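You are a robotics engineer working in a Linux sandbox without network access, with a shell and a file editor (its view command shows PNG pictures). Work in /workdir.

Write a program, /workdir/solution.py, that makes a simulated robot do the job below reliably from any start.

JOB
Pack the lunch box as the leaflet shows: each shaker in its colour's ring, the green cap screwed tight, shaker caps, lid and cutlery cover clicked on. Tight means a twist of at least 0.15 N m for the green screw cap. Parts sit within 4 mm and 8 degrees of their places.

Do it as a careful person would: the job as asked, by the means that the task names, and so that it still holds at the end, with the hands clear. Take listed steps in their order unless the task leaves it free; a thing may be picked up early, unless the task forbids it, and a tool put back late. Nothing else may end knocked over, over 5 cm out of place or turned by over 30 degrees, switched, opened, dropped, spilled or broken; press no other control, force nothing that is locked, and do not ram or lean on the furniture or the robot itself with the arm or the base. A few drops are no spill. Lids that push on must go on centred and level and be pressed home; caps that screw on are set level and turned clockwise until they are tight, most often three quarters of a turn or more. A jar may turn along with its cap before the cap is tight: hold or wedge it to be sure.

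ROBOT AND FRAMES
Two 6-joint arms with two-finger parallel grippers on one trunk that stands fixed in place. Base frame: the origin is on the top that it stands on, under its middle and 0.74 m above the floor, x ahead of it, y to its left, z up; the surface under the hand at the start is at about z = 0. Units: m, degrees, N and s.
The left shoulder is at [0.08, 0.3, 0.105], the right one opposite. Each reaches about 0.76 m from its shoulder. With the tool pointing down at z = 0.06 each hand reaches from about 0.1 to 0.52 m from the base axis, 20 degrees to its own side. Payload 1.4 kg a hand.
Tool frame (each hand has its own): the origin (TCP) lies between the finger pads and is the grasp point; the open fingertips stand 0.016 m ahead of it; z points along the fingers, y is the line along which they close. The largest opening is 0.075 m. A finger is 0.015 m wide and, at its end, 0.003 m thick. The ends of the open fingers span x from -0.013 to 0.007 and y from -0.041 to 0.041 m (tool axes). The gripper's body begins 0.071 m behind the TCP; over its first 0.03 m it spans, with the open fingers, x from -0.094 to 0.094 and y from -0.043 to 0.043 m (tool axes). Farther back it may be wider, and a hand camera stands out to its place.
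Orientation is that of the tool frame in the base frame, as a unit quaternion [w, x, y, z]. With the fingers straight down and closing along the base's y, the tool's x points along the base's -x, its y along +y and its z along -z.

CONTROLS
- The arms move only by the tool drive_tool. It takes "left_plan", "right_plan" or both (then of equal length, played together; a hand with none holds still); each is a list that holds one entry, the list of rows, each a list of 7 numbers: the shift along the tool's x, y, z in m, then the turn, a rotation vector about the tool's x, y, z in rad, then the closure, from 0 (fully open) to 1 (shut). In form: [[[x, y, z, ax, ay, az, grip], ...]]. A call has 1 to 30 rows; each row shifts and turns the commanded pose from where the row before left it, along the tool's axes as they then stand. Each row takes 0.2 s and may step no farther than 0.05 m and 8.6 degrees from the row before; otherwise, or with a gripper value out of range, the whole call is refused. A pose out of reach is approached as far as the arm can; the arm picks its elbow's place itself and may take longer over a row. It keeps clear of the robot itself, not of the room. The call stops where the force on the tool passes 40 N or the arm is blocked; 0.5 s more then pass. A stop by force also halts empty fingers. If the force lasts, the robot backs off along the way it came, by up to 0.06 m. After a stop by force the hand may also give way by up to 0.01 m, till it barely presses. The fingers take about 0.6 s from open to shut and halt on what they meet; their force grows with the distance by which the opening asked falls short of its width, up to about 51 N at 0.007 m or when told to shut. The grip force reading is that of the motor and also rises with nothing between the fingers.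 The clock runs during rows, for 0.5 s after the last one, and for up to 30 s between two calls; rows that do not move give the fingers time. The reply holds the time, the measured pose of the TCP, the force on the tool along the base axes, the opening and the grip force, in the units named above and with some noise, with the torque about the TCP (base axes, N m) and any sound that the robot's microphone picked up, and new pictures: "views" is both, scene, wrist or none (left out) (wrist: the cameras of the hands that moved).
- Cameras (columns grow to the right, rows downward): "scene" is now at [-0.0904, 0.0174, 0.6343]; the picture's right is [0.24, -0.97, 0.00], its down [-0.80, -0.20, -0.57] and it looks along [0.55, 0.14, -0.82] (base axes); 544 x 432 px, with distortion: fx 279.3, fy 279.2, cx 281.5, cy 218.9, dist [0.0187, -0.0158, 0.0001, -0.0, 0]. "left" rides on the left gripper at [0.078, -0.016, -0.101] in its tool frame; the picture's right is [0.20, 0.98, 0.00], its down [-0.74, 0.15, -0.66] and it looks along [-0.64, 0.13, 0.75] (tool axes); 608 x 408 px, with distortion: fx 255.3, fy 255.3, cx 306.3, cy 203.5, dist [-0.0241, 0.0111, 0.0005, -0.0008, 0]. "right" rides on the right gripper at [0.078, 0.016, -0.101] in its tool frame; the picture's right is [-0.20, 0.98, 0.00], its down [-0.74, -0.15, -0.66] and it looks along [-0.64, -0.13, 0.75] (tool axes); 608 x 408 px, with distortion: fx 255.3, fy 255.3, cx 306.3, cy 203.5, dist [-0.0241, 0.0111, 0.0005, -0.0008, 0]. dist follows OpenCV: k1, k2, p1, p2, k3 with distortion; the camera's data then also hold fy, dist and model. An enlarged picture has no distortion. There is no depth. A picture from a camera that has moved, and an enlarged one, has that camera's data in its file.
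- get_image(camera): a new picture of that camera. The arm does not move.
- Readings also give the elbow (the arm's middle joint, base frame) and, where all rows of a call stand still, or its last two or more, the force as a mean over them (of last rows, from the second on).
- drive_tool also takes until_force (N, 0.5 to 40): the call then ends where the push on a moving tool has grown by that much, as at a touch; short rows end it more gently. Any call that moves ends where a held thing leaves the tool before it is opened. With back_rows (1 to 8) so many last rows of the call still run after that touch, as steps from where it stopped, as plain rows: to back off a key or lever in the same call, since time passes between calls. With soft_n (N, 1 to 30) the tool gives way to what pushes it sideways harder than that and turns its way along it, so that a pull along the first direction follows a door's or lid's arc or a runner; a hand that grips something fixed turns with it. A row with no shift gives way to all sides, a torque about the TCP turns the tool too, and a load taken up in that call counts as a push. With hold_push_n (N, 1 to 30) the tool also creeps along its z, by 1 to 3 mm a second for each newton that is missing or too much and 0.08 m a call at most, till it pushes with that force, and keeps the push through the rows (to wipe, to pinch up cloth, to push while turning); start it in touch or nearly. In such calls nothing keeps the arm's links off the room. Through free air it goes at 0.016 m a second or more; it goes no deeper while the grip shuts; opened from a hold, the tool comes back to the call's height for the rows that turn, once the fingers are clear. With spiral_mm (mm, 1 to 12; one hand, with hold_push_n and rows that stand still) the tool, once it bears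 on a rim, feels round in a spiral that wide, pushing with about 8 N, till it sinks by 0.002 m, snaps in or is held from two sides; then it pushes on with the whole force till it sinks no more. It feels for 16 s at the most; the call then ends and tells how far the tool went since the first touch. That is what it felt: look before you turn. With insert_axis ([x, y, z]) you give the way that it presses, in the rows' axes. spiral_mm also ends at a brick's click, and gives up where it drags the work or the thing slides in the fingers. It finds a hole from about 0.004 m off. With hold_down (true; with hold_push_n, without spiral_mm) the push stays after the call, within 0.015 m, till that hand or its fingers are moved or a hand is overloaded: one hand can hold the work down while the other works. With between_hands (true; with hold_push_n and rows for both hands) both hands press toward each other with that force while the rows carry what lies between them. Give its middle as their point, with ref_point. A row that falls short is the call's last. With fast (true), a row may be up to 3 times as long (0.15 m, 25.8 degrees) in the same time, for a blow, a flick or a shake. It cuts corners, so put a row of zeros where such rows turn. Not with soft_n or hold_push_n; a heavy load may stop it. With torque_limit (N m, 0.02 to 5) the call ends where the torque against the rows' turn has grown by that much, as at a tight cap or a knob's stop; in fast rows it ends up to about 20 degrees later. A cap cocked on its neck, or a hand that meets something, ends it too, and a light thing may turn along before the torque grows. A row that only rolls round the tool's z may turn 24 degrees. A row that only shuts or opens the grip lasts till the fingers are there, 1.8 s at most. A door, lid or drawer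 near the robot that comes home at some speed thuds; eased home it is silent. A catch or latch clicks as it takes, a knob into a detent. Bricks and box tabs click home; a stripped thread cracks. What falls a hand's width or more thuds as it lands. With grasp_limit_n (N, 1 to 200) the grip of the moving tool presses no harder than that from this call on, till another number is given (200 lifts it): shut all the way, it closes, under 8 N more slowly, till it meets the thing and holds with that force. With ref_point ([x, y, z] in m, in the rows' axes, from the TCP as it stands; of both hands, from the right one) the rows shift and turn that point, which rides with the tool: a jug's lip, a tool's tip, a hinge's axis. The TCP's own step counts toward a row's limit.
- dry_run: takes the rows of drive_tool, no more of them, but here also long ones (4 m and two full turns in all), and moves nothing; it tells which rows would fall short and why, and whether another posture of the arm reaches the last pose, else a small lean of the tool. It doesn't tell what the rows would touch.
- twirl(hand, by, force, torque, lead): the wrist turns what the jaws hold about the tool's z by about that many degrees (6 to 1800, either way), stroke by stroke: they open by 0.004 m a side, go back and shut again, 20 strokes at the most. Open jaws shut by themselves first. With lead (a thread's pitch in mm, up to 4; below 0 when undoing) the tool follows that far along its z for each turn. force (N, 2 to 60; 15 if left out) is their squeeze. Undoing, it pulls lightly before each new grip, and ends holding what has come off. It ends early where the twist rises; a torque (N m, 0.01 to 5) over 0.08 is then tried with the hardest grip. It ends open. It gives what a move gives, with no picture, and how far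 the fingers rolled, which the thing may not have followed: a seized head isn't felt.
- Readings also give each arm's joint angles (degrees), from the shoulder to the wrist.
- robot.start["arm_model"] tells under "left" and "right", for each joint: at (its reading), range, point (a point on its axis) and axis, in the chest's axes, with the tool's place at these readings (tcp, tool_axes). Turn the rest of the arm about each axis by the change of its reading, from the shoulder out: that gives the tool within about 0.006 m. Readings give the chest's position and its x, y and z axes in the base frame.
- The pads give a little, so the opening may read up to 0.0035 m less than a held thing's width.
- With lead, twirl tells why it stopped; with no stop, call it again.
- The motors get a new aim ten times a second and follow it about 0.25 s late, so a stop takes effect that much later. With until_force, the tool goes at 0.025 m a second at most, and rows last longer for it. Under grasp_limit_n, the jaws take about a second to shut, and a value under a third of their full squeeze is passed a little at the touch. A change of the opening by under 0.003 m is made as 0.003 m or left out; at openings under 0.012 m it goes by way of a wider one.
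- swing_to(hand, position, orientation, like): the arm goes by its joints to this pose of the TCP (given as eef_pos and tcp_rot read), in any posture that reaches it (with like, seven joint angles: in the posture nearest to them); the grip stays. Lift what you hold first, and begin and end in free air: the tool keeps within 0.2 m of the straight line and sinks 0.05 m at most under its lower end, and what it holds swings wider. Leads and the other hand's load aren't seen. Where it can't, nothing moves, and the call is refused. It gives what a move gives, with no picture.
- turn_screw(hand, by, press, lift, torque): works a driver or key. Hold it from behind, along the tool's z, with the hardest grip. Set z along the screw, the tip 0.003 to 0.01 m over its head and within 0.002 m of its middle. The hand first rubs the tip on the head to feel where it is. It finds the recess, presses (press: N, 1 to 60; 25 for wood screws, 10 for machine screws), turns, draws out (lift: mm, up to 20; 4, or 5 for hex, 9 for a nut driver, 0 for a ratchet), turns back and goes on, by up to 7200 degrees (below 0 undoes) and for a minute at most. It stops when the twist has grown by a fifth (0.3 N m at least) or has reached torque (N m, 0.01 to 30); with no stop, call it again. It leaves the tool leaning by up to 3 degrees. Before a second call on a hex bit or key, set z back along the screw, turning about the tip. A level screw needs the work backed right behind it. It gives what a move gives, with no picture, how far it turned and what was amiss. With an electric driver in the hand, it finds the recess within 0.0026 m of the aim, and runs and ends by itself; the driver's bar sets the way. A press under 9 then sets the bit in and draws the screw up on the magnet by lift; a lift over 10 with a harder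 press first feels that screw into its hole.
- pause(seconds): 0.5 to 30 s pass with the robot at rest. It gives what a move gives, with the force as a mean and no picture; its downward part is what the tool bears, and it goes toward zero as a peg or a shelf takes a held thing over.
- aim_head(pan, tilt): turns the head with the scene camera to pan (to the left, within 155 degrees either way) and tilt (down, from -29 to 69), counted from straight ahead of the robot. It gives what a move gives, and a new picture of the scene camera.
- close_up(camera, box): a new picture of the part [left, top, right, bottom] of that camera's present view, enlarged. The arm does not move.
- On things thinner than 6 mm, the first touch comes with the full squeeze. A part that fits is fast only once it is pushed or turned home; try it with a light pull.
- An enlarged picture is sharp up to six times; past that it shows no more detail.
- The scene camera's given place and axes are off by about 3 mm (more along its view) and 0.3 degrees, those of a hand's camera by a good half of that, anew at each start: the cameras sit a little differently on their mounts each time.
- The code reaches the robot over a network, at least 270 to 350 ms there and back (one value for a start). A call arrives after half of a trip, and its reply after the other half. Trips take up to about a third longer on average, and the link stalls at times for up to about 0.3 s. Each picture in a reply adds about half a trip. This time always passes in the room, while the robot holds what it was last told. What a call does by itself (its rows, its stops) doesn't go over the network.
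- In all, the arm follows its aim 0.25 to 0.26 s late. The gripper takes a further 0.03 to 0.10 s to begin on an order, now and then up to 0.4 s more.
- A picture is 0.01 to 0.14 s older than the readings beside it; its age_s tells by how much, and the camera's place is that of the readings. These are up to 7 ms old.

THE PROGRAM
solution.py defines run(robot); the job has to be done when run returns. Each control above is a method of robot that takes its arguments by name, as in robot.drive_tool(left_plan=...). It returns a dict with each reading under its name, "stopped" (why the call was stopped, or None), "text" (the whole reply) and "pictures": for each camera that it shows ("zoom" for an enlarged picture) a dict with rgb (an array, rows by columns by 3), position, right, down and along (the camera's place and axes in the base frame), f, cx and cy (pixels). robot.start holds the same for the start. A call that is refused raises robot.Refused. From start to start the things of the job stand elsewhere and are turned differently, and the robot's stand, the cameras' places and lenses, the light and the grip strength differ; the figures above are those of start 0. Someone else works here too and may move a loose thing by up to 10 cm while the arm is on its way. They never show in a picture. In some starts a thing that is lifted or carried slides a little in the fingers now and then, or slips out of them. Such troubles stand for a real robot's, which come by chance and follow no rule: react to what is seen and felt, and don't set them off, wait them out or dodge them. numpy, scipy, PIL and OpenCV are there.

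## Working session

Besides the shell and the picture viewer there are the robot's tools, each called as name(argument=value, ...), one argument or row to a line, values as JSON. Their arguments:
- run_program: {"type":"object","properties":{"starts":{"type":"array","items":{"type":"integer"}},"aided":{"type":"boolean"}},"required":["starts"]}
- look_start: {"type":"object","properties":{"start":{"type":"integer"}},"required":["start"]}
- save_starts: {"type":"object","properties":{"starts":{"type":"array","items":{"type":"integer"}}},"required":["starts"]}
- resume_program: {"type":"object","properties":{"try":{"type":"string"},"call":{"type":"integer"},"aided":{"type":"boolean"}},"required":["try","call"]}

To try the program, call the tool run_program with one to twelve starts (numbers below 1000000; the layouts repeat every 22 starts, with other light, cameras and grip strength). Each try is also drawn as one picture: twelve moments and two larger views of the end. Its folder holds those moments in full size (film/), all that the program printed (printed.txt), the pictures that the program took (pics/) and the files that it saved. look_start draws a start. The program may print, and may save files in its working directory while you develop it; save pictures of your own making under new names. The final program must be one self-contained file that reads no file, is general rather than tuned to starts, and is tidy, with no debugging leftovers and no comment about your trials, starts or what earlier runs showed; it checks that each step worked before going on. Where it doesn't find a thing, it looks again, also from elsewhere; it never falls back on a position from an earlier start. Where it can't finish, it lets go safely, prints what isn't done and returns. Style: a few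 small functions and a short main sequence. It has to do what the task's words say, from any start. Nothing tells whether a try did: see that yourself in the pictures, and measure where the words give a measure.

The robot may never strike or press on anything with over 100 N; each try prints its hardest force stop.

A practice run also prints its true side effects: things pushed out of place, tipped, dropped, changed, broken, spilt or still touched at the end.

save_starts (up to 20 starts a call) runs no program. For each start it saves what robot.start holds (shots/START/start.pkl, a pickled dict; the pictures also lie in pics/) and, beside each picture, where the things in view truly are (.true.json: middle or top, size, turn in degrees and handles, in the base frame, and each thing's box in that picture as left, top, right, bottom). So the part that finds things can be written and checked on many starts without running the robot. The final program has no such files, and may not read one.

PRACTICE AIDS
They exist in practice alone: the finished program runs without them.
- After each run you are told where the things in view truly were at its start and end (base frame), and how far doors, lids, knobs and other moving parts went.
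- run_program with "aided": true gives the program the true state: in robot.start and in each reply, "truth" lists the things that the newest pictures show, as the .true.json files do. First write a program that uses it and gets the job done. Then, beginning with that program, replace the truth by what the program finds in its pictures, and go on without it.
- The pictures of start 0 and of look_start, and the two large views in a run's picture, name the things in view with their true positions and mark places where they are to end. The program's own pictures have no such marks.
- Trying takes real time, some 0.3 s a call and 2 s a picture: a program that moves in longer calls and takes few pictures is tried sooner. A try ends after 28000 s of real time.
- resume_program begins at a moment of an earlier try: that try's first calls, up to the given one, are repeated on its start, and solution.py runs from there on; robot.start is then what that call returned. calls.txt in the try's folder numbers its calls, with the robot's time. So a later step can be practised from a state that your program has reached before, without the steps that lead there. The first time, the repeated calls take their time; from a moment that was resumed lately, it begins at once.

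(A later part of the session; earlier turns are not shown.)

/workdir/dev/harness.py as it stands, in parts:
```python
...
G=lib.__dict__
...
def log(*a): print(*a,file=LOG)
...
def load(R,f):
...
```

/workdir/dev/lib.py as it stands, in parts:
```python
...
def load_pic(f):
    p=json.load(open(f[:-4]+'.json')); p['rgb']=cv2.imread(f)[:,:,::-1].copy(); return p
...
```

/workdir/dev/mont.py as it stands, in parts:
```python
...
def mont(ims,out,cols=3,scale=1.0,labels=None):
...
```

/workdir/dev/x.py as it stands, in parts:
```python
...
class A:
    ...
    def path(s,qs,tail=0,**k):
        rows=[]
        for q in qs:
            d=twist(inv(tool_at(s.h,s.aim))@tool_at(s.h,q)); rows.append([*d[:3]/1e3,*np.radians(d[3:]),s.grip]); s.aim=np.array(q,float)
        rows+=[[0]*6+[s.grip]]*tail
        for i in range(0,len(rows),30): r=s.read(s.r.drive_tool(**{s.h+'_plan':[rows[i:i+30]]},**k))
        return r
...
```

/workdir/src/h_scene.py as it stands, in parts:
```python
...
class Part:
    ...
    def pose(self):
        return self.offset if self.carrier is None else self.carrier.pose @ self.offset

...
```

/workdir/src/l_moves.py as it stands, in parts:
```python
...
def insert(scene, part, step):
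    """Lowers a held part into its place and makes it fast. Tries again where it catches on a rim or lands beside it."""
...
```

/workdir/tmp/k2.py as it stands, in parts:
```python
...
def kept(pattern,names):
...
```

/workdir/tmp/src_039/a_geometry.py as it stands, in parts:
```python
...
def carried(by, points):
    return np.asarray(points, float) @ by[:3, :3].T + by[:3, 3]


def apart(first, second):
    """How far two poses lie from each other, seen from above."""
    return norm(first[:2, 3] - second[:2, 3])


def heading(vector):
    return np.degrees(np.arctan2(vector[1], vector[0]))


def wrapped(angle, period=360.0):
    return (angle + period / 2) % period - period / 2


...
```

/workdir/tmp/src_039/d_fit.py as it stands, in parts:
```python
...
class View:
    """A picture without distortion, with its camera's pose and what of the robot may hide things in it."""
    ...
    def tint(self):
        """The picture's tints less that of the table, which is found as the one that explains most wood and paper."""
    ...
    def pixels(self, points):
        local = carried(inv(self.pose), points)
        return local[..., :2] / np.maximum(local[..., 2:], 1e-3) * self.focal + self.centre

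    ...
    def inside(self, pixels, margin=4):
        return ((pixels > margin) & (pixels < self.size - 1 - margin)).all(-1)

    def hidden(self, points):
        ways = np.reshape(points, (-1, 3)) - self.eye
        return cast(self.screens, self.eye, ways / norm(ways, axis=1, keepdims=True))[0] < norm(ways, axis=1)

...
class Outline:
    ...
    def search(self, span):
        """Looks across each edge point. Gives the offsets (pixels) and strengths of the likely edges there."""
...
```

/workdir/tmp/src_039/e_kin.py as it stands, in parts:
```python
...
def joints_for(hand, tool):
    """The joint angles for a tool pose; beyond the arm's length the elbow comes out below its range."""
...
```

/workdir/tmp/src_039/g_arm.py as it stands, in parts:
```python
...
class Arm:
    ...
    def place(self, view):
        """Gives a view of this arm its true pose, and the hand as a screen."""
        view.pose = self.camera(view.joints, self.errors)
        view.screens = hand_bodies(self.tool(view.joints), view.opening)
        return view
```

```bash
cd /workdir; cat dev/pic.py; grep -n 'comb\|checkpoint cal' runs/046_start20/log.txt | head -18 | cut -c1-100; ls runs/046_start20/pics | grep -v json | sed -n '44,110p' | tr '\n' ' '
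```

```text
"""pic.py RUN call...: the pictures taken at (or first after) these calls, side by side in tmp/a.png."""
import sys,pickle,glob,os; sys.path.insert(0,'/workdir/dev')
from mont import mont
run='/workdir/runs/'+sys.argv[1]; L=pickle.load(open(run+'/log.pkl','rb'))
P=[c for c in L if c[1] in('get_image','close_up','aim_head')]
F=sorted(glob.glob(run+'/pics/*.png'),key=lambda f:int(os.path.basename(f).split('_')[0]))[-len(P):]
K=[[i for i,c in enumerate(P) if c[0]>=int(n)][0] for n in sys.argv[2:]]
mont([F[k] for k in K],'/workdir/tmp/a.png',min(len(K),3),0.85,[P[k][0] for k in K])
7:  comb left [294. 441. 101.] 67 [False]
8:  comb left [539. 615. 168.] 67 [False]
9:  comb left [486. 667. 146.] 56 [False]
10:  comb left [109. 699.  95.] 50 [False]
11:  comb left [395. 247. 153.] 50 [False]
12:  comb left [ 66. 806. 115.] 49 [False]
13:  comb left [356. 360. 117.] 42 [False]
14:  comb left [228. 447. 110.] 31 [False]
15:  comb left [122. 692. 120.] 31 [False]
16:  comb left [402. 133. 107.] 29 [False]
17:  comb left [159. 660. 111.] 26 [False]
18:  comb left [436. 713. 114.] 17 [False]
19:  comb left [311. 368. 139.] 14 [False]
20:  comb left [212. 807. 140.] 8 [False]
21:  comb left [463. 109. 127.] 6 [False]
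22:  comb left [208. 180. 105.] 5 [False]
23:== checkpoint calibrated call 164 t 399.8 cpu 31
244:  comb left [486. 667. 146.] 56 [False]
103_right.png 106_right.png 112_scene.png 113_zoom.png 114_zoom.png 115_scene.png 116_zoom.png 117_zoom.png 118_scene.png 119_zoom.png 120_zoom.png 121_scene.png 122_zoom.png 123_zoom.png 124_scene.png 125_zoom.png 126_zoom.png 127_scene.png 128_zoom.png 129_zoom.png 135_scene.png 136_zoom.png 137_zoom.png 138_scene.png 139_zoom.png 140_zoom.png 141_scene.png 142_zoom.png 143_zoom.png 144_scene.png 145_zoom.png 146_zoom.png 147_scene.png 148_zoom.png 149_zoom.png 150_scene.png 151_zoom.png 152_zoom.png 155_left.png 158_left.png 160_left.png 162_left.png 165_left.png 168_left.png 170_left.png 173_left.png 175_left.png 178_left.png 182_left.png 184_left.png 186_left.png 189_left.png 192_left.png 194_left.png 195_scene.png 199_left.png 210_zoom.png 213_left.png 214_zoom.png 228_left.png 232_left.png 242_zoom.png 245_left.png 246_zoom.png 262_left.png 265_left.png 270_left.png 
```

```bash
cd /workdir; cat dev/mont.py; python3 -c "
import sys; sys.path.insert(0,'dev')
from mont import mont
p='runs/046_start20/pics/%s_left.png'
mont([p%n for n in (155,162,173,175,182,186)],'tmp/a.png',3,0.85,[155,162,173,175,182,186])"
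```

```text
import sys,cv2,numpy as np
def mont(ims,out,cols=3,scale=1.0,labels=None):
    ims=[cv2.imread(i)[:,:,::-1] if isinstance(i,str) else i for i in ims]
    h=max(i.shape[0] for i in ims); w=max(i.shape[1] for i in ims)
    rows=(len(ims)+cols-1)//cols
    W=np.zeros((rows*h,cols*w,3),np.uint8)
    for k,i in enumerate(ims):
        i=np.ascontiguousarray(i).copy()
        if labels: cv2.putText(i,str(labels[k]),(4,16),0,0.55,(255,0,255),1,cv2.LINE_AA)
        W[k//cols*h:k//cols*h+i.shape[0],k%cols*w:k%cols*w+i.shape[1]]=i
    if scale!=1: W=cv2.resize(W,None,fx=scale,fy=scale,interpolation=cv2.INTER_AREA if scale<1 else cv2.INTER_CUBIC)
    cv2.imwrite(out,W[:,:,::-1])
if __name__=='__main__':
    import os
    f=sys.argv[3:]
    mont(f,'/workdir/tmp/a.png',int(sys.argv[1]),float(sys.argv[2]),[os.path.basename(x)[:-4] for x in f])
def plot(panels,out='/workdir/tmp/a.png',W=1400,H=130,xs=None):
    col=[(255,80,0),(0,0,255),(0,150,0),(150,0,150),(0,150,150),(0,0,0)]
    ims=[]
    for k,ser in enumerate(panels):
        im=np.full((H,W,3),255,np.uint8); lo=min(np.min(s) for s in ser); hi=max(np.max(s) for s in ser)+1e-9
        for s,c in zip(ser,col):
            x=np.linspace(60,W-5,len(s)) if xs is None else 60+(W-65)*(xs[k]-xs[k].min())/np.ptp(xs[k])
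            pts=np.c_[x,H-5-(H-10)*(np.asarray(s)-lo)/(hi-lo)].astype(np.int32)
            if xs is None: cv2.polylines(im,[pts],False,c,1,cv2.LINE_AA)
            else:
                for q in pts: cv2.circle(im,tuple(map(int,q)),2,c,-1)
        cv2.putText(im,'%.2f'%hi,(0,12),0,.45,(0,0,0));cv2.putText(im,'%.2f'%lo,(0,H-4),0,.45,(0,0,0)); im[-1]=0
        ims.append(im)
    cv2.imwrite(out,np.vstack(ims))
```

View /workdir/tmp/a.png

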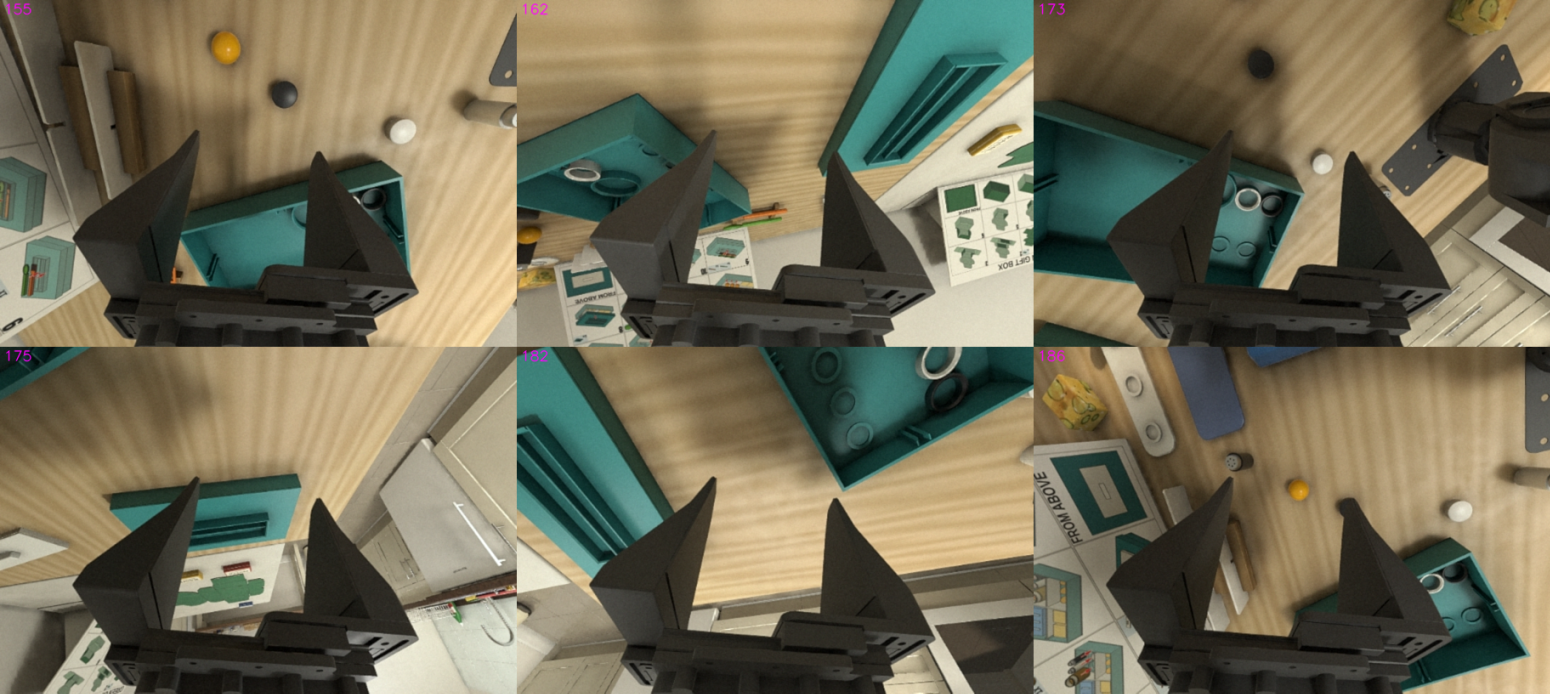

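```bash
cd /workdir; cat src/d_fit.py | sed -n 1,100p; python3 -c "
import sys; sys.path.insert(0,'dev')
from mont import mont
p='runs/046_start20/pics/%s_zoom.png'
mont([p%n for n in ('123','126','146','149')],'tmp/a.png',2,0.8,[123,126,146,149])"; cat tmp/rep2.py
```

```text
# ---------------------------------------------------------------- pictures and outline fitting

TINT_AXES = np.float32([[1 / 3, 1 / 3, 1 / 3], [1, -1, 0], [0, -1, 1]])


def tints(rgb):
    """Log brightness, log red over green and log blue over green: light and exposure only add to these."""
    return np.log(np.float32(rgb) + 6) @ TINT_AXES.T


class View:
    """A picture without distortion, with its camera's pose and what of the robot may hide things in it."""

    def __init__(self, picture):
        self.focal = np.array([picture['f'], picture.get('fy', picture['f'])])
        self.centre = np.array([picture['cx'], picture['cy']])
        self.lens = np.array([[self.focal[0], 0, self.centre[0]], [0, self.focal[1], self.centre[1]], [0, 0, 1]])
        self.rgb = picture['rgb']
        if picture.get('dist') is not None:
            self.rgb = cv2.undistort(self.rgb, self.lens, np.array(picture['dist'], float))
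        self.size = np.array(self.rgb.shape[1::-1])
        self.smooth = cv2.GaussianBlur(np.float32(self.rgb), (0, 0), 0.7)
        axes = Rotation.from_matrix(np.c_[picture['right'], picture['down'], picture['along']])
        self.pose = pose(1000 * np.array(picture['position']), axes.as_rotvec(degrees=True))
        self.screens, self._likeness = [], {}

    @cached_property
    def tint(self):
        """The picture's tints less that of the table, which is found as the one that explains most wood and paper."""
        whole = tints(self.smooth)
        ground = self.at_height(np.mgrid[:self.size[1]:8, :self.size[0]:8].transpose(1, 2, 0)[..., ::-1], 0)
        near = norm(ground - (250, 150, 0), axis=2) < 800
        tint = whole[::8, ::8][near | (near.mean() < 0.1)]
        guesses = np.mgrid[0.02:0.33:0.02, -0.5:-0.19:0.02].reshape(2, -1).T
        bare, paper = (cdist(guesses + offset, tint[:, 1:]) < 0.05 for offset in ((0, 0), (-0.1, 0.19)))
        best = ((bare.sum(1) + 0.8 * paper.sum(1) + 20) * np.exp(-50 * ((guesses - (0.18, -0.33)) ** 2).sum(1))).argmax()
        wood = np.r_[np.median(tint[:, 0]) + 0.3, guesses[best]]
        near = tint[(norm(tint[:, 1:] - wood[1:], axis=1) < 0.06) & (tint[:, 0] > wood[0] - 1)]
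        return whole - np.float32(np.median(near, 0) if len(near) > 100 else wood)

    def likeness(self, colour):
        """A picture of how well each pixel matches a colour, from 0 to 100."""
        if colour not in self._likeness:
            tint, spread = np.float32(COLOURS[colour])
            off = cv2.transform(np.square((self.tint - tint) / spread), np.ones((1, 3)))
            self._likeness[colour] = np.int16(100 / (1 + (off / 6) ** 3))
        return self._likeness[colour]

    def shows(self, colour, points):
        """How well the picture matches a colour at rows of points, from 0 to 1; -1 outside the picture."""
        local = cv2.transform(np.float32(points), self.lens @ inv(self.pose)[:3])
        depth = np.maximum(local[..., 2], 1e-3)
        found = cv2.remap(self.likeness(colour), local[..., 0] / depth, local[..., 1] / depth, cv2.INTER_NEAREST, borderValue=-100)
        return found / np.float32(100)

    @property
    def eye(self):
        return self.pose[:3, 3]

    def pixels(self, points):
        local = carried(inv(self.pose), points)
        return local[..., :2] / np.maximum(local[..., 2:], 1e-3) * self.focal + self.centre

    def rays(self, pixels):
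        flat = (np.asarray(pixels, float) - self.centre) / self.focal
        rays = np.concatenate([flat, np.ones_like(flat[..., :1])], -1) @ self.pose[:3, :3].T
        return rays / norm(rays, axis=-1, keepdims=True)

    def at_height(self, pixels, z):
        rays = self.rays(pixels)
        return self.eye + rays * (z - self.eye[2]) / np.minimum(rays[..., 2:], -1e-3)

    def inside(self, pixels, margin=4):
        return ((pixels > margin) & (pixels < self.size - 1 - margin)).all(-1)

    def hidden(self, points):
        ways = np.reshape(points, (-1, 3)) - self.eye
        return cast(self.screens, self.eye, ways / norm(ways, axis=1, keepdims=True))[0] < norm(ways, axis=1)

    def crop(self, points):
        """The box in the picture to enlarge for these points."""
        pixels = np.clip(self.pixels(points), 0, self.size)
        half = self.size * np.clip((np.ptp(pixels, axis=0) + 24) / self.size, 1 / 6, 1).max() / 2
        middle = np.clip((pixels.min(0) + pixels.max(0)) / 2, half, self.size - half)
        return [int(edge) for edge in np.r_[middle - half, middle + half]]

    def sample(self, pixels):
        pixels = np.float32(pixels)
        return cv2.remap(self.smooth, pixels[..., 0], pixels[..., 1], cv2.INTER_LINEAR, borderMode=cv2.BORDER_REPLICATE)


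class Outline:
    """The points on a body's edges that a view should show, and the change of colour expected across each."""

    def __init__(self, view, solids, at, others=(), most=500):
        self.view = view
        points, along = self._edge_points(solids, at, most)
        pixels = view.pixels(carried(at, points))
        across = (view.pixels(carried(at, points + 0.1 * along)) - pixels)[:, ::-1] * (1, -1)
        across /= norm(across, axis=1, keepdims=True) + 1e-9
"""Replays get_ready from the pictures of a run that has no log."""
import sys; sys.path.insert(0,'/workdir/dev')
from replay import *
G['note']=lambda *a:0
class Rep2:
    Refused=KeyError; n=0
    def __init__(s,run):
        s.start=pickle.load(open('/workdir/shots/0/start.pkl','rb'))
        s.files=sorted(glob.glob(run+'/pics/*.png'),key=lambda f:int(os.path.basename(f).split('_')[0]))[3:]; s.k=0
        s.start['pictures']={h:load_pic(f'{run}/pics/000_{h}.png') for h in('left','right')}
    def pop(s,**k):
        f=s.files[s.k]; s.k+=1
        return dict(pictures={f[:-4].split('_')[-1]:load_pic(f)})
    get_image=close_up=aim_head=pop
def surveyed(run):
    R=Rep2('/workdir/runs/'+run); scene=Scene(R); views=survey(scene,scene.parts.values(),[PARKED]); return scene,views
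if __name__=='__main__':
  for run in sys.argv[1:]:
    scene,views=surveyed(run)
    print(run,{n:tuple(int(v) for v in twist(p.pose)[[0,1,5]].round()) if p.known else None for n,p in scene.parts.items()})
    pickle.dump({n:p.pose for n,p in scene.parts.items() if p.known},open('lay_%s.pkl'%run,'wb'))
```

View /workdir/tmp/a.png

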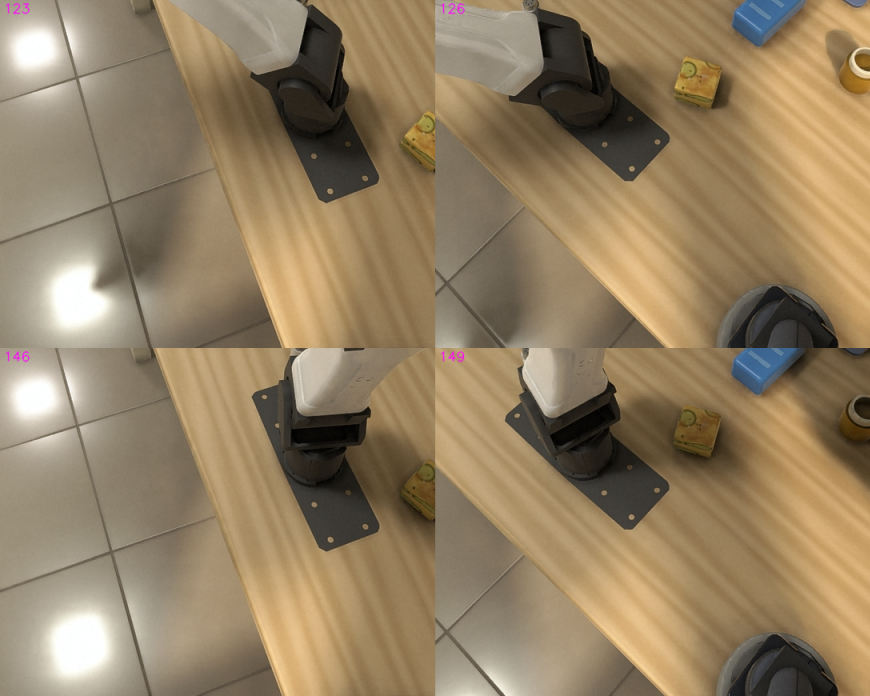

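```bash
cd /workdir; cat tmp/ice.py | head -20; cat dev/lib.py; sed -n 100,203p src/d_fit.py
```

```text
import sys; sys.path.insert(0,'/workdir/dev')
from harness import *
import re
G['note']=lambda *a:0
def view_at(run,scene,call,arm):
    P=[c[0] for c in pickle.load(open(run+'/log.pkl','rb')) if c[1] in('get_image','close_up','aim_head')]
    f=sorted(glob.glob(run+'/pics/*.png'),key=lambda f:int(os.path.basename(f).split('_')[0]))[-len(P):][P.index(call)]
    v=View(load_pic(f)); arm.joints=v.joints=joints_for(arm.hand,v.pose@inv(arm.stated_mount)); v.opening=52; return arm.place(v)
for run,calls in(('044_start221',(269,270)),('044_start210',(280,281)),('044_start221',(323,324))):
    run='/workdir/runs/'+run; scene=load(None,run+'/ck_ice_pack.pkl'); part,box=scene['ice pack'],scene['box']; arm=scene.arms[0]
    part.put(part.like(box.pose@STEPS[4].offset),box)
    for c in calls:
        v=view_at(run,scene,c,arm)
        if c==calls[0]: locate(scene,box,v)
        for loose,span in(((2.5,2.5,1,2,2,4),8),((2.5,2.5,.3,.3,.3,4),8),((1.5,1.5,.3,.3,.3,2),4),((1.5,1.5,.3,.3,.3,2),3)):
            f=Fit([v],part.kind.solids,part.pose,loose,span,scene.bodies(part)); print(c,span,loose[3],round(f.score,2),f.count,twist(inv(part.pose)@f.pose).round(1))
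    G['note']=print; measure(scene,STEPS[4],[view_at(run,scene,c,arm) for c in calls]); measure(scene,STEPS[4],[view_at(run,scene,c,arm) for c in calls[:1]])
    for d in(shift(4,0,0),shift(-4,0,0),shift(0,4.5,0),shift(0,-4.5,0),shift(46,0,0)@turn(y=-7)@shift(-46,0,0),shift(-46,0,0)@turn(y=7)@shift(46,0,0)):
        b=box.pose; box.put(b@shift(-55.75,ROW,3.6)@inv(d)@shift(55.75,-ROW,-3.6)); print('   moved',twist(d).round(),end=''); print(measure(scene,STEPS[4],[view_at(run,scene,c,arm) for c in calls])[1]); box.put(b)
    G['note']=lambda *a:0
import glob,os
os.environ.setdefault('OMP_NUM_THREADS','1'); os.environ.setdefault('OPENBLAS_NUM_THREADS','1')
for _f in sorted(glob.glob(os.environ.get('SRC','/workdir/src')+'/*.py')): exec(compile(open(_f).read(),_f,'exec'))
note=print
import pickle,time,json
from mont import mont,plot
np.set_printoptions(precision=2,suppress=True,linewidth=170)
def draw(view,items,s=2,crop=None):
    im=cv2.resize(view.rgb,None,fx=s,fy=s,interpolation=cv2.INTER_CUBIC); allp=[]
    for k,(solids,at) in enumerate(items):
        o=Outline(view,solids,at,[it for j,it in enumerate(items) if j!=k],most=900)
        for p,c in zip(view.pixels(carried(at,o.points)),o.coloured):
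            cv2.circle(im,(int((p[0]*s+(s-1)/2)*16),int((p[1]*s+(s-1)/2)*16)),14,(255,0,255) if c else (255,255,0),-1,cv2.LINE_AA,4); allp.append(p*s)
    if crop and allp:
        lo=np.maximum(np.min(allp,0)-crop,0).astype(int); hi=(np.max(allp,0)+crop).astype(int); im=im[lo[1]:hi[1],lo[0]:hi[0]]
    return im
def truth_pose(t): return pose(np.r_[1000*np.array(t['centre'][:2]),1000*t['foot_top_z'][0]],(0,0,t['yaw']))
def reading(r,h):
    q=r[h+'_tcp_rot']; return pose(1000*np.array(r[h+'_eef_pos']),Rotation.from_quat([q[1],q[2],q[3],q[0]]).as_rotvec(degrees=True))
def load_pic(f):
    p=json.load(open(f[:-4]+'.json')); p['rgb']=cv2.imread(f)[:,:,::-1].copy(); return p
def ortho(views,z=10,x=(-150,750),y=(-650,1000),s=2):
    X,Y=np.meshgrid(np.arange(x[1],x[0],-s),np.arange(y[1],y[0],-s),indexing='ij'); P=np.stack([X,Y,np.full(X.shape,z)],-1)
    out=np.zeros(X.shape+(3,),np.uint8); best=np.zeros(X.shape)
    for v in views:
        uv=v.pixels(P); w=np.minimum(uv,v.size-uv).min(-1); im=cv2.remap(v.rgb,*np.float32(uv).transpose(2,0,1),cv2.INTER_LINEAR)
        m=w>best; out[m]=im[m]; best[m]=w[m]
    return out
        across /= norm(across, axis=1, keepdims=True) + 1e-9
        depth = norm(carried(at, points) - view.eye, axis=1)
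        gap = np.maximum(1.5, 0.4 * view.focal[0] / depth)[:, None]
        rays = view.rays(np.r_[pixels - gap * across, pixels, pixels + gap * across])
        traced = cast([(solids, at), *others, *view.screens], view.eye, rays)
        reach, colour, normal = (np.array(np.split(part, 3)) for part in traced)
        reach = np.minimum(reach, 1e4)
        seam = (colour[0] == colour[2]) & ((normal[0] * normal[2]).sum(1) > 0.95) & (abs(reach[0] - reach[2]) < 4)
        keep = (reach[1] > depth - 1.5) & ~seam & (colour != 'robot').all(0)
        self.points, self.across, self.origin = points[keep], across[keep], pixels[keep]
        self.change = np.array([np.subtract(COLOURS[b][0], COLOURS[a][0]) for a, b in colour[::2, keep].T]).reshape(-1, 3)
        self.change[:, 0] = np.sign(self.change[:, 0]) * np.maximum(abs(self.change[:, 0]) - 0.7, 0) / 2
        self.coloured = norm(self.change, axis=1) > 0.1

    def _edge_points(self, solids, at, most):
        view, eye = self.view, carried(inv(at), self.view.eye)
        start, end, first, second = np.concatenate([solid.edges for solid in solids]).transpose(1, 0, 2)
        horizon = ((start - eye) * first).sum(1) * ((start - eye) * second).sum(1) < 0
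        keep = horizon | ((first * second).sum(1) < 0.8)
        start, way = start[keep], (end - start)[keep]
        length = np.r_[0, norm(way, axis=1).cumsum()]
        mark = np.linspace(0, length[-1], 8 * most + 2)[1:-1]
        edge = np.searchsorted(length, mark) - 1
        along = way[edge] / norm(way[edge], axis=1, keepdims=True)
        points = start[edge] + along * (mark - length[edge])[:, None]
        shown = np.flatnonzero(view.inside(view.pixels(carried(at, points))))
        apart = 2.5 * norm(eye) / view.focal[0] / (mark[1] - mark[0])
        shown = shown[::int(max(len(shown) / most, apart, 0.5) + 0.5)]
        return points[shown], along[shown]

    def search(self, span):
        """Looks across each edge point. Gives the offsets (pixels) and strengths of the likely edges there."""
        pitch = max(1.0, span / 16)
        steps = np.arange(-np.ceil(span / pitch) - 4, np.ceil(span / pitch) + 5) * pitch
        line = self.origin[:, None] + steps[:, None] * self.across[:, None]
        side = self.across[:, None, ::-1] * (1.2, -1.2)
        colours = (self.view.sample(line) + self.view.sample(line + side) + self.view.sample(line - side)) / 3
        profile = tints(colours)
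        slope, contrast = (norm(values[:, 4:-2] - values[:, 2:-4], axis=2) for values in (colours, profile))
        before, peak, after = slope[:, :-2], slope[:, 1:-1], slope[:, 2:]
        offset = steps[4:-4] + pitch * np.clip((after - before) / (2 * (2 * peak - before - after) + 1e-6), -0.5, 0.5)
        strength = ((peak >= before) & (peak > after)) * (1 - 1 / (1 + (contrast[:, 1:-1] / 0.07) ** 2))
        step = (profile[:, 6:-2] + profile[:, 7:-1] - profile[:, 2:-6] - profile[:, 1:-7]) / 2
        match = np.einsum('psc,pc->ps', step, self.change) / ((self.change ** 2).sum(1, keepdims=True) + 1e-6)
        return offset, strength * np.where(self.coloured[:, None], np.clip(2.5 * match - 0.2, 0.03, 1), 0.5)

    def misses(self, at):
        """How far each point lies across its edge from where the search began, and how that goes with the pose."""
        tried = [at] + [at @ pose(d[:3], d[3:]) for d in 0.01 * np.eye(6)]
        across = ((self.view.pixels([carried(t, self.points) for t in tried]) - self.origin) * self.across).sum(2)
        return across[0], (across[1:] - across[0]).T / 0.01


class Fit:
    """Fits a body's pose to its edges in some views.

    `loose` says how far the body may have shifted and turned from the guess, about the pose `pivot` if one is
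    given, and `span` how far to look for edges. `score` is the share of colour edges that the pictures bear out,
    `doubt` what is left uncertain."""

    def __init__(self, views, solids, guess, loose, span, others=(), pivot=None, most=500):
        self.guess, self.pose = guess, guess
        self.score, self.count, self.doubt = 0.0, 0, np.maximum(loose, 1e-3)
        lever = np.eye(4) if pivot is None else inv(pivot) @ guess
        seen = np.array([twist(lever @ pose(d[:3], d[3:]) @ inv(lever)) for d in 0.01 * np.eye(6)]) / 0.01 / self.doubt
        self.prior = seen @ seen.T
        for wide in (span, span / 2.5, span / 8):
            self.outlines = [Outline(view, solids, self.pose, others, most) for view in views]
            self.outlines = [outline for outline in self.outlines if len(outline.points) > 5]
            if not self.outlines:
                return
            scales = [self._scale(outline) for outline in self.outlines]
            found = [outline.search(max(wide * s, 4)) for outline, s in zip(self.outlines, scales)]
            for window in wide * np.array([0.6, 0.4, 0.28, 0.2]):
                self._step(found, scales, window, wide == span)
        self._rate(found, scales)

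    def _scale(self, outline):
        """Pixels to the millimetre."""
        return outline.view.focal[0] / np.median(norm(carried(self.pose, outline.points) - outline.view.eye, axis=1))

    def _step(self, found, scales, within, coarse):
        weight = self.prior
        pull = -weight @ twist(inv(self.guess) @ self.pose)
        for outline, (offset, strength), scale in zip(self.outlines, found, scales):
            now, slope = outline.misses(self.pose)
            miss, window = offset - now[:, None], max(within * scale, 0.9)
            belief = strength * np.exp(-0.5 * (miss / window) ** 2)
            belief *= np.where(outline.coloured, 1, 0.3 if coarse else 1)[:, None] / (belief.sum(1, keepdims=True) + 0.15)
            trust = min(30 / len(now), 1) / max(min(window, 2.5), 0.25 * scale) ** 2
            weight = weight + trust * slope.T @ (slope * belief.sum(1, keepdims=True))
            pull = pull + trust * slope.T @ (belief * miss).sum(1)
        step = np.linalg.solve(weight, pull)
        self.pose, self.doubt = self.pose @ pose(step[:3], step[3:]), np.sqrt(np.diag(inv(weight)))

    def _rate(self, found, scales):
        borne, coloured = [], []
        for outline, (offset, strength), scale in zip(self.outlines, found, scales):
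            close = abs(offset - outline.misses(self.pose)[0][:, None]) < max(1.3, 0.7 * scale)
            borne.append(np.minimum((strength * close).max(1) / 0.4, 1))
            coloured.append(outline.coloured)
        borne, coloured = np.concatenate(borne), np.concatenate(coloured)
        self.count = len(borne)
        self.score = np.average(borne, weights=np.where(coloured, 1, 0.15))
```

```bash
cd /workdir; cat > tmp/vw.py <<'E'
import sys; sys.path.insert(0,'/workdir/dev')
from harness import *
G['note']=lambda *a:0
def files(run):
    L=pickle.load(open(run+'/log.pkl','rb')); P=[c for c in L if c[1] in('get_image','close_up','aim_head')]
    F=sorted(glob.glob(run+'/pics/*.png'),key=lambda f:int(os.path.basename(f).split('_')[0]))[-len(P):]
    op={}; out={}
    for c in L:
        for h in SIDE:
            if h+'_opening' in c[3]: op[h]=1000*c[3][h+'_opening']
        if c in P[:0] or c[1] in('get_image','close_up','aim_head'): out[c[0]]=(c[2].get('camera','scene'),F[len(out)],dict(op))
    return out
def view_at(scene,F,call):
    cam,f,op=F[call]; v=View(load_pic(f))
    if cam=='scene': return v
    arm=scene.arms[cam=='right']; arm.joints=v.joints=joints_for(arm.hand,v.pose@inv(arm.stated_mount)); v.opening=op[cam]; return arm.place(v)
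E
cat > tmp/sa.py <<'E'
import sys; sys.path.insert(0,'/workdir/tmp')
from vw import *
ims=[]
for s in (20,108,64,86,42):
    run='/workdir/runs/046_start%d'%s; scene=load(None,run+'/ck_calibrated.pkl'); F=files(run); n=pickle.load(open(run+'/ck_calibrated.pkl','rb'))['n']
    t=np.array([96,421,0.])+ (scene['box'].pose[:3,3]-(253,581,0))*(1,1,0)
    for c in F:
        if c<=n and F[c][0]!='scene':
            v=view_at(scene,F,c); px=v.pixels(t+(0,0,20))
            if v.inside(px,-5) and not v.hidden(t+(0,0,30))[0] and carried(inv(v.pose),t)[2]>0:
                r=search([v],SALT,0,t[:2],60); f=Fit([v],SALT.solids,pose(t),(5,5,0,0,0,0),6)
                q=np.clip(px,0,v.size-1).astype(int)
                print(s,c,F[c][0],px.round(),round(norm(v.eye-t)),'merit',[(round(m,2),round(apart(a,pose(t)))) for m,a,_ in r[:2]],'fit',round(f.score,2),f.count,'tint',v.tint[q[1],q[0]].round(2))
                im=cv2.copyMakeBorder(v.rgb,60,60,60,60,0)[q[1]:q[1]+120,q[0]:q[0]+120]; ims.append((cv2.resize(im,None,fx=1.6,fy=1.6),'%d:%d'%(s,c)))
mont([i for i,_ in ims],'/workdir/tmp/a.png',8,1,[l for _,l in ims])
E
cd tmp/w && python3 ../sa.py
```

```text
20 35 left [498.  34.] 228 merit [(np.float64(0.6), 1)] fit 0.94 119 tint [ 0.27 -0.15  0.26]
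20 48 left [578. 143.] 379 merit [] fit 0.37 65 tint [-0.28 -0.02  0.05]
20 75 right [399. 159.] 438 merit [(np.float64(0.13), 12)] fit 0.2 47 tint [-0.19 -0.05  0.08]
20 83 right [381. 292.] 452 merit [] fit 0.27 55 tint [-0.03 -0.04  0.06]
20 130 left [583. 133.] 295 merit [] fit 0.31 48 tint [-0.14 -0.02  0.04]
20 157 left [600. 155.] 333 merit [(np.float64(0.23), 42)] fit 0.19 22 tint [-0.07 -0.03  0.07]
108 35 left [497.  32.] 228 merit [(np.float64(0.64), 2)] fit 0.92 119 tint [-0.21 -0.13  0.23]
108 48 left [577. 144.] 378 merit [] fit 0.49 65 tint [-0.45 -0.02  0.04]
108 70 right [374. 234.] 577 merit [] fit 0.12 43 tint [-0.25 -0.03  0.01]
108 76 right [400. 154.] 434 merit [] fit 0.2 50 tint [-0.18 -0.01  0.03]
108 84 right [380. 296.] 445 merit [] fit 0.31 53 tint [-0.19  0.    0.03]
108 131 left [580. 133.] 296 merit [] fit 0.29 53 tint [-0.35 -0.01  0.03]
64 35 left [499.  28.] 230 merit [(np.float64(0.62), 1)] fit 0.95 119 tint [ 0.1  -0.16  0.27]
64 48 left [580. 141.] 379 merit [] fit 0.55 65 tint [-0.33 -0.02  0.05]
64 70 right [374. 236.] 579 merit [] fit 0.16 43 tint [-0.17 -0.02  0.05]
64 76 right [399. 156.] 437 merit [] fit 0.26 32 tint [-0.25 -0.02  0.04]
64 80 right [580.   2.] 361 merit [] fit 0.6 36 tint [-0.16 -0.01  0.07]
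64 84 right [380. 297.] 447 merit [] fit 0.32 38 tint [-0.05 -0.04  0.05]
64 131 left [580. 133.] 297 merit [] fit 0.34 56 tint [-0.32 -0.04  0.05]
64 153 left [599. 152.] 333 merit [(np.float64(0.22), 41)] fit 0.14 22 tint [-0.23 -0.05  0.04]
86 35 left [496.  35.] 231 merit [(np.float64(0.71), 0)] fit 0.97 119 tint [ 0.16 -0.13  0.25]
86 47 left [579. 144.] 384 merit [] fit 0.32 59 tint [-0.26 -0.02  0.05]
86 74 right [396. 156.] 441 merit [(np.float64(0.23), 5)] fit 0.19 52 tint [-0.12 -0.03  0.05]
86 78 right [577.   4.] 363 merit [] fit 0.26 34 tint [-0.22 -0.02  0.06]
86 82 right [375. 296.] 450 merit [] fit 0.15 40 tint [ 0.   -0.05  0.07]
86 129 left [578. 136.] 298 merit [] fit 0.28 53 tint [-0.28 -0.01  0.02]
86 145 left [475. 219.] 305 merit [(np.float64(0.23), 37)] fit 0.44 80 tint [-0.21 -0.02  0.03]
42 35 left [501.  32.] 230 merit [(np.float64(0.81), 1)] fit 0.98 117 tint [-0.09 -0.12  0.24]
42 75 right [397. 155.] 441 merit [] fit 0.49 47 tint [-0.3  -0.04  0.07]
42 79 right [580.   3.] 364 merit [(np.float64(0.25), 25)] fit 0.59 32 tint [-0.36 -0.04  0.09]
42 83 right [378. 295.] 452 merit [] fit 0.72 48 tint [-0.13 -0.04  0.08]
42 146 left [479. 217.] 303 merit [] fit 0.61 80 tint [-0.36 -0.03  0.03]
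```

View /workdir/tmp/a.png

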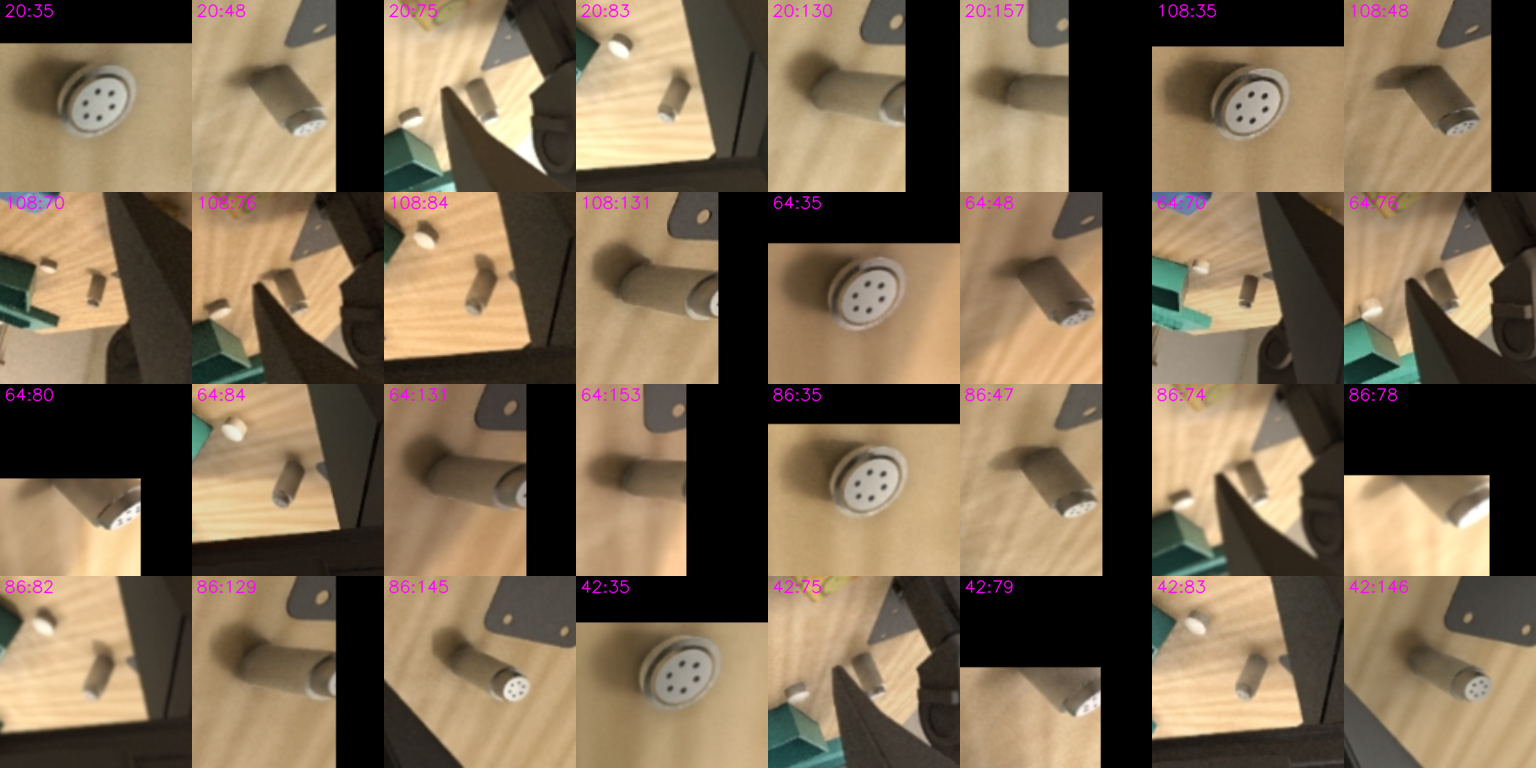

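```bash
cd /workdir; grep -v comb runs/046_start65/log.txt | sed -n 1,60p | cut -c1-190 | sed 's/  */ /g'
```

```text
left fingers 0.55 [-0.8 -1.1 0.9]
left 98 0.97 [15.28 8.75 -3.36 -0.06 0.71 -1.1 3.69 0.35 7.34 0.03 0.42 0.6 2.06 -1.96 0.4 0.71 -0.09]
left 98 0.68 [15.8 8.55 -4.46 -0.1 0.44 -1.36 4.11 0.27 7.35 0.05 0.43 -0.11 1.59 -0.71 0.16 0.75 -0.08]
right fingers 0.56 [ 2.3 -1.1 0.5]
right 72 0.39 [ 9.33 -1.72 -4.16 0.17 -0.56 -0.05 0.23 -1.68 -4.76 0.07 0.24 0.29 0.58 -1.37 -0.02 -0.09 -0.04]
right 71 0.4 [ 9.23 -1.45 -4.26 0.15 -0.57 -0.06 0.28 -1.67 -4.78 0.07 0.23 0.21 0.59 -1.36 -0.01 -0.1 -0.04]
== checkpoint calibrated call 176 t 483.4 cpu 32
survey (array([1. , 1.4]), {'lid': array([1., 6., 0., 1.]), 'cover': array([ 1., 10., 0., 0.]), 'white cap': array([-9., 0., -0., 0.]), 'spoon': array([ 2., 8., -0., 0.]), 'fork': arra
--- long divider # 177
plan long divider 2.2 ('left', 12.0) None 2.0 0.2
 blur long divider 0.91
 locate long divider 0.77 327 [ 0. 0.7 -0.2 -0.1 -0. 0.2]
 settle 0 0.8 [ 0.3 -0.8 -0.1]
 grasp long divider [ 0. -0.6 -0.5 0.3 -0. -0. ] opening 2.1 3 58.1
 along long divider 0.54 242 2.38 -0.73 [ 2.4 -0.5 0. -0.1 0. 0.1] [np.float64(0.54), np.float64(0.54), np.float64(0.38), np.float64(0.41), np.float64(0.36)]
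 blur box 0.63
 locate box 0.71 696 [-4.4 4.8 1.2 0. -0.2 0.5]
 along long divider 0.99 225 2.11 -0.63 [ 2.1 -0.4 0. -0. -0. 0.1] [np.float64(0.99)]
 regrip [140. 560. 0. -0. -0. 90.]
 settle 0 1.5 [ 0.6 -0.5 -0.2]
 along long divider 0.73 205 10.18 0.2 [10.2 0.2 -0. -0.4 0. 0.1] [np.float64(0.73), np.float64(0.71), np.float64(0.48), np.float64(0.71), np.float64(0.57)]
 blur box 0.66
 locate box 0.7 704 [ 0.1 0.3 0.1 -0. -0.1 -0.3]
 along long divider 0.97 228 0.18 0.21 [ 0.2 -0.2 0. -0.2 0. -0.2] [np.float64(0.97)]
 at [ 1. 0.2 0.1 0.1 0.1 -0.2]
 at [-2.8 -0.2 -3.5 0.1 -0.2 0.2]
 at [-2. -1.6 -4.1 0.7 0.1 -0.4]
 at [ -2.3 -1.1 -18. 1.7 1. 0. ]
 caught [-5.1 -2.8 22.9 -1.6 1. -0.4]
 regrip [140. 560. 0. -0. -0. 90.]
 settle 0 1.4 [ 0.6 0. -0.7]
 along long divider 0.66 158 24.78 0.67 [24.8 -0.9 0. -0.6 -0. -0.6] [np.float64(0.51), np.float64(0.66), np.float64(0.39), np.float64(0.61), np.float64(0.65)]
 blur box 0.66
 locate box 0.74 712 [ 0.6 -0.3 0.5 -0. -0.2 -0.1]
 along long divider 0.95 180 -0.65 -0.04 [-0.6 0.4 0. 0. 0. 0.2] [np.float64(0.95)]
 regrip [140. 560. 0. -0. -0. 90.]
 settle 0 -1.0 [3.4 0.8 1.3]
 along long divider 0.79 259 -0.61 0.55 [-0.6 -0. 0. -0.6 -0. -0.1] [np.float64(0.79), np.float64(0.75), np.float64(0.74), np.float64(0.67), np.float64(0.54)]
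 blur box 0.66
 locate box 0.72 720 [ 0.2 0.1 -0.1 -0. -0.1 0. ]
 along long divider 0.98 261 -0.32 0.08 [-0.3 0.2 -0. 0. 0. 0. ] [np.float64(0.98)]
 at [ 0.8 -0.3 0.5 -0.2 0.2 0. ]
 at [-2.1 -0.5 -2.5 -0.1 -0.1 0.3]
 at [-0.5 -1.9 -3.7 0.5 0.1 -0.1]
 at [ -0.2 -1.7 -14.5 1.4 1. 0.1]
 caught [-6.4 -3.1 19.2 -1.4 1. -0.4]
 regrip [140. 560. 0. -0. -0. 90.]
 settle 0 1.0 [0.5 0.2 0.8]
 along long divider 0.66 120 30.39 -0.18 [30.4 0.3 0. 0.1 0. 0.2] [np.float64(0.52), np.float64(0.6), np.float64(0.43), np.float64(0.66), np.float64(0.63)]
 blur box 0.66
 locate box 0.75 710 [ 0.2 -0.2 0.2 0. -0.1 -0. ]
 along long divider 0.95 206 -9.13 0.69 [-9.1 -0.1 -0. -0.4 -0. -0.3] [np.float64(0.95)]
 regrip [140. 560. 0. -0. -0. 90.]
 settle 0 -0.4 [3.8 0.4 2.5]
 along long divider 0.78 254 -1.05 0.28 [-1. 0.1 -0. -0.5 -0. 0.1] [np.float64(0.77), np.float64(0.78), np.float64(0.73), np.float64(0.66), np.float64(0.51)]
 blur box 0.66
 locate box 0.72 709 [-0.1 0. -0. 0. -0. -0. ]
 along long divider 0.97 255 0.5 0.68 [ 0.5 -0.3 0. -0.4 0. -0.4] [np.float64(0.97)]
 regrip [140. 560. 0. -0. -0. 90.]
 settle 0 -0.7 [2.4 1.1 1. ]
```

```bash
cd /workdir; cat tmp/xc.py | head -20; cat > tmp/k65.py <<'E'
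import sys; sys.path.insert(0,'/workdir/tmp')
from vw import *
run='/workdir/runs/'+sys.argv[1]
K=pickle.load(open(run+'/kept.pkl','rb'))
for k in K[:int(sys.argv[2])]:
    t=k['truth']; n=TRUE.get(k['name'],k['name'])
    if n in t:
        T=t[n][0]; s='%d %s est %s true c %s yaw %s tilt %s'%(k['n'],k['name'],np.r_[carried(k['pose'],(0,0,18)),heading(k['pose'][:,0])].round(1),(1000*np.array(T['centre'])).round(1),T['yaw'],T['tilt'])
        if 'lunch box' in t: B=t['lunch box'][0]; s+=' | box est-true %s'%(np.r_[k['parts']['box'][:2,3]-1000*np.array(B['centre'][:2]),wrapped(heading(k['parts']['box'][:,0])-B['yaw'])].round(1))
        print(s)
E
cd tmp/w; python3 ../k65.py 046_start65 8; echo; python3 ../k65.py 046_start87 3;  python3 ../k65.py 046_start43 3; cd ../..; ls runs/046_start65/fits | head -30 | tr '\n' ' '
```

```text
import sys,pickle; sys.path.insert(0,'/workdir/dev')
from lib import *
d='/workdir/runs/'+sys.argv[1]; h=sys.argv[2]; a,b=map(int,sys.argv[3:5])
L=pickle.load(open(d+'/log.pkl','rb')); G={g[0]:g for g in pickle.load(open(d+'/lags.pkl','rb')) if g[1]==h}
for n,name,k,r in L:
    if a<=n<=b and h+'_eef_pos' in r:
        j=r[h+'_joint angles']; print(n,name[:5],len(k.get(h+'_plan',[[]])[0]),j[:2]+j[3:],[round(1000*x) for x in r[h+'_eef_pos']],'op %.1f'%(1000*r[h+'_opening']),r[h+'_grasp_force'],r[h+'_contact_force'],'aim',G[n][4].round(1) if n in G else '')
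191 long divider est [479.9 376.4  23.8  94.7] true c [477. 369.  24.] yaw -86.0 tilt 0 | box est-true [-1.6  0.8  0.9]
195 long divider est [303.7 385.3  68.7  88.1] true c [301. 380.  65.] yaw -93.0 tilt 0 | box est-true [3.4 5.1 1.4]
204 long divider est [140.7 570.1  17.5  89.8] true c [143. 556.  18.] yaw -91.0 tilt 0 | box est-true [3.4 5.1 1.4]
208 long divider est [308.2 396.1  71.5  88.4] true c [306. 387.  77.] yaw -92.0 tilt 1 | box est-true [3.7 4.9 1.2]
225 long divider est [141.4 584.7  17.6  89.1] true c [142. 569.  18.] yaw -91.0 tilt 0 | box est-true [3.7 4.9 1.2]
229 long divider est [309.2 411.1  70.6  87.7] true c [307. 401.  76.] yaw -93.0 tilt 1 | box est-true [3.4 4.3 1. ]
237 long divider est [139.2 559.2  17.3  89.8] true c [141. 545.  18.] yaw -91.0 tilt 0 | box est-true [3.4 4.3 1. ]
241 long divider est [307.3 385.5  71.9  87.9] true c [305. 377.  78.] yaw -93.0 tilt 1 | box est-true [3.5 4.1 1.1]

185 long divider est [475.6 373.7  23.9  95.2] true c [474. 369.  24.] yaw -86.0 tilt 1 | box est-true [-3.2  1.   1. ]
189 long divider est [301.5 383.5  69.1  88.1] true c [300. 381.  66.] yaw -93.0 tilt 1 | box est-true [1.6 2.8 1. ]
216 short divider est [430.9 369.9  23.6  95.3] true c [428. 366.  24.] yaw -85.0 tilt 0 | box est-true [-0.   2.8  1.1]
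188 long divider est [470.3 368.6  23.7  93.7] true c [475. 369.  24.] yaw -86.0 tilt 0 | box est-true [-5.6 -0.1  0.2]
192 long divider est [300.3 382.2  71.7  86.5] true c [304. 382.  66.] yaw -93.0 tilt 4 | box est-true [-4.9 -0.6  0.2]
220 short divider est [426.5 364.7  23.7  94. ] true c [431. 366.  24.] yaw -86.0 tilt 0 | box est-true [-5.1  0.1  0.3]
180_1_box.jpg 180_2_long_divider.jpg 191_0_long_divider.jpg 191_1_long_divider.jpg 191_2_long_divider.jpg 191_3_long_divider.jpg 191_4_long_divider.jpg 191_5_long_divider.jpg 191_6_long_divider.jpg 191_7_long_divider.jpg 191_8_long_divider.jpg 191_9_long_divider.jpg 194_8_box.jpg 195_0_long_divider.jpg 195_1_long_divider.jpg 195_9_long_divider.jpg 204_0_long_divider.jpg 204_1_long_divider.jpg 204_2_long_divider.jpg 204_3_long_divider.jpg 204_4_long_divider.jpg 204_5_long_divider.jpg 204_6_long_divider.jpg 204_7_long_divider.jpg 204_8_long_divider.jpg 204_9_long_divider.jpg 207_7_box.jpg 208_0_long_divider.jpg 208_8_long_divider.jpg 208_9_long_divider.jpg 
```

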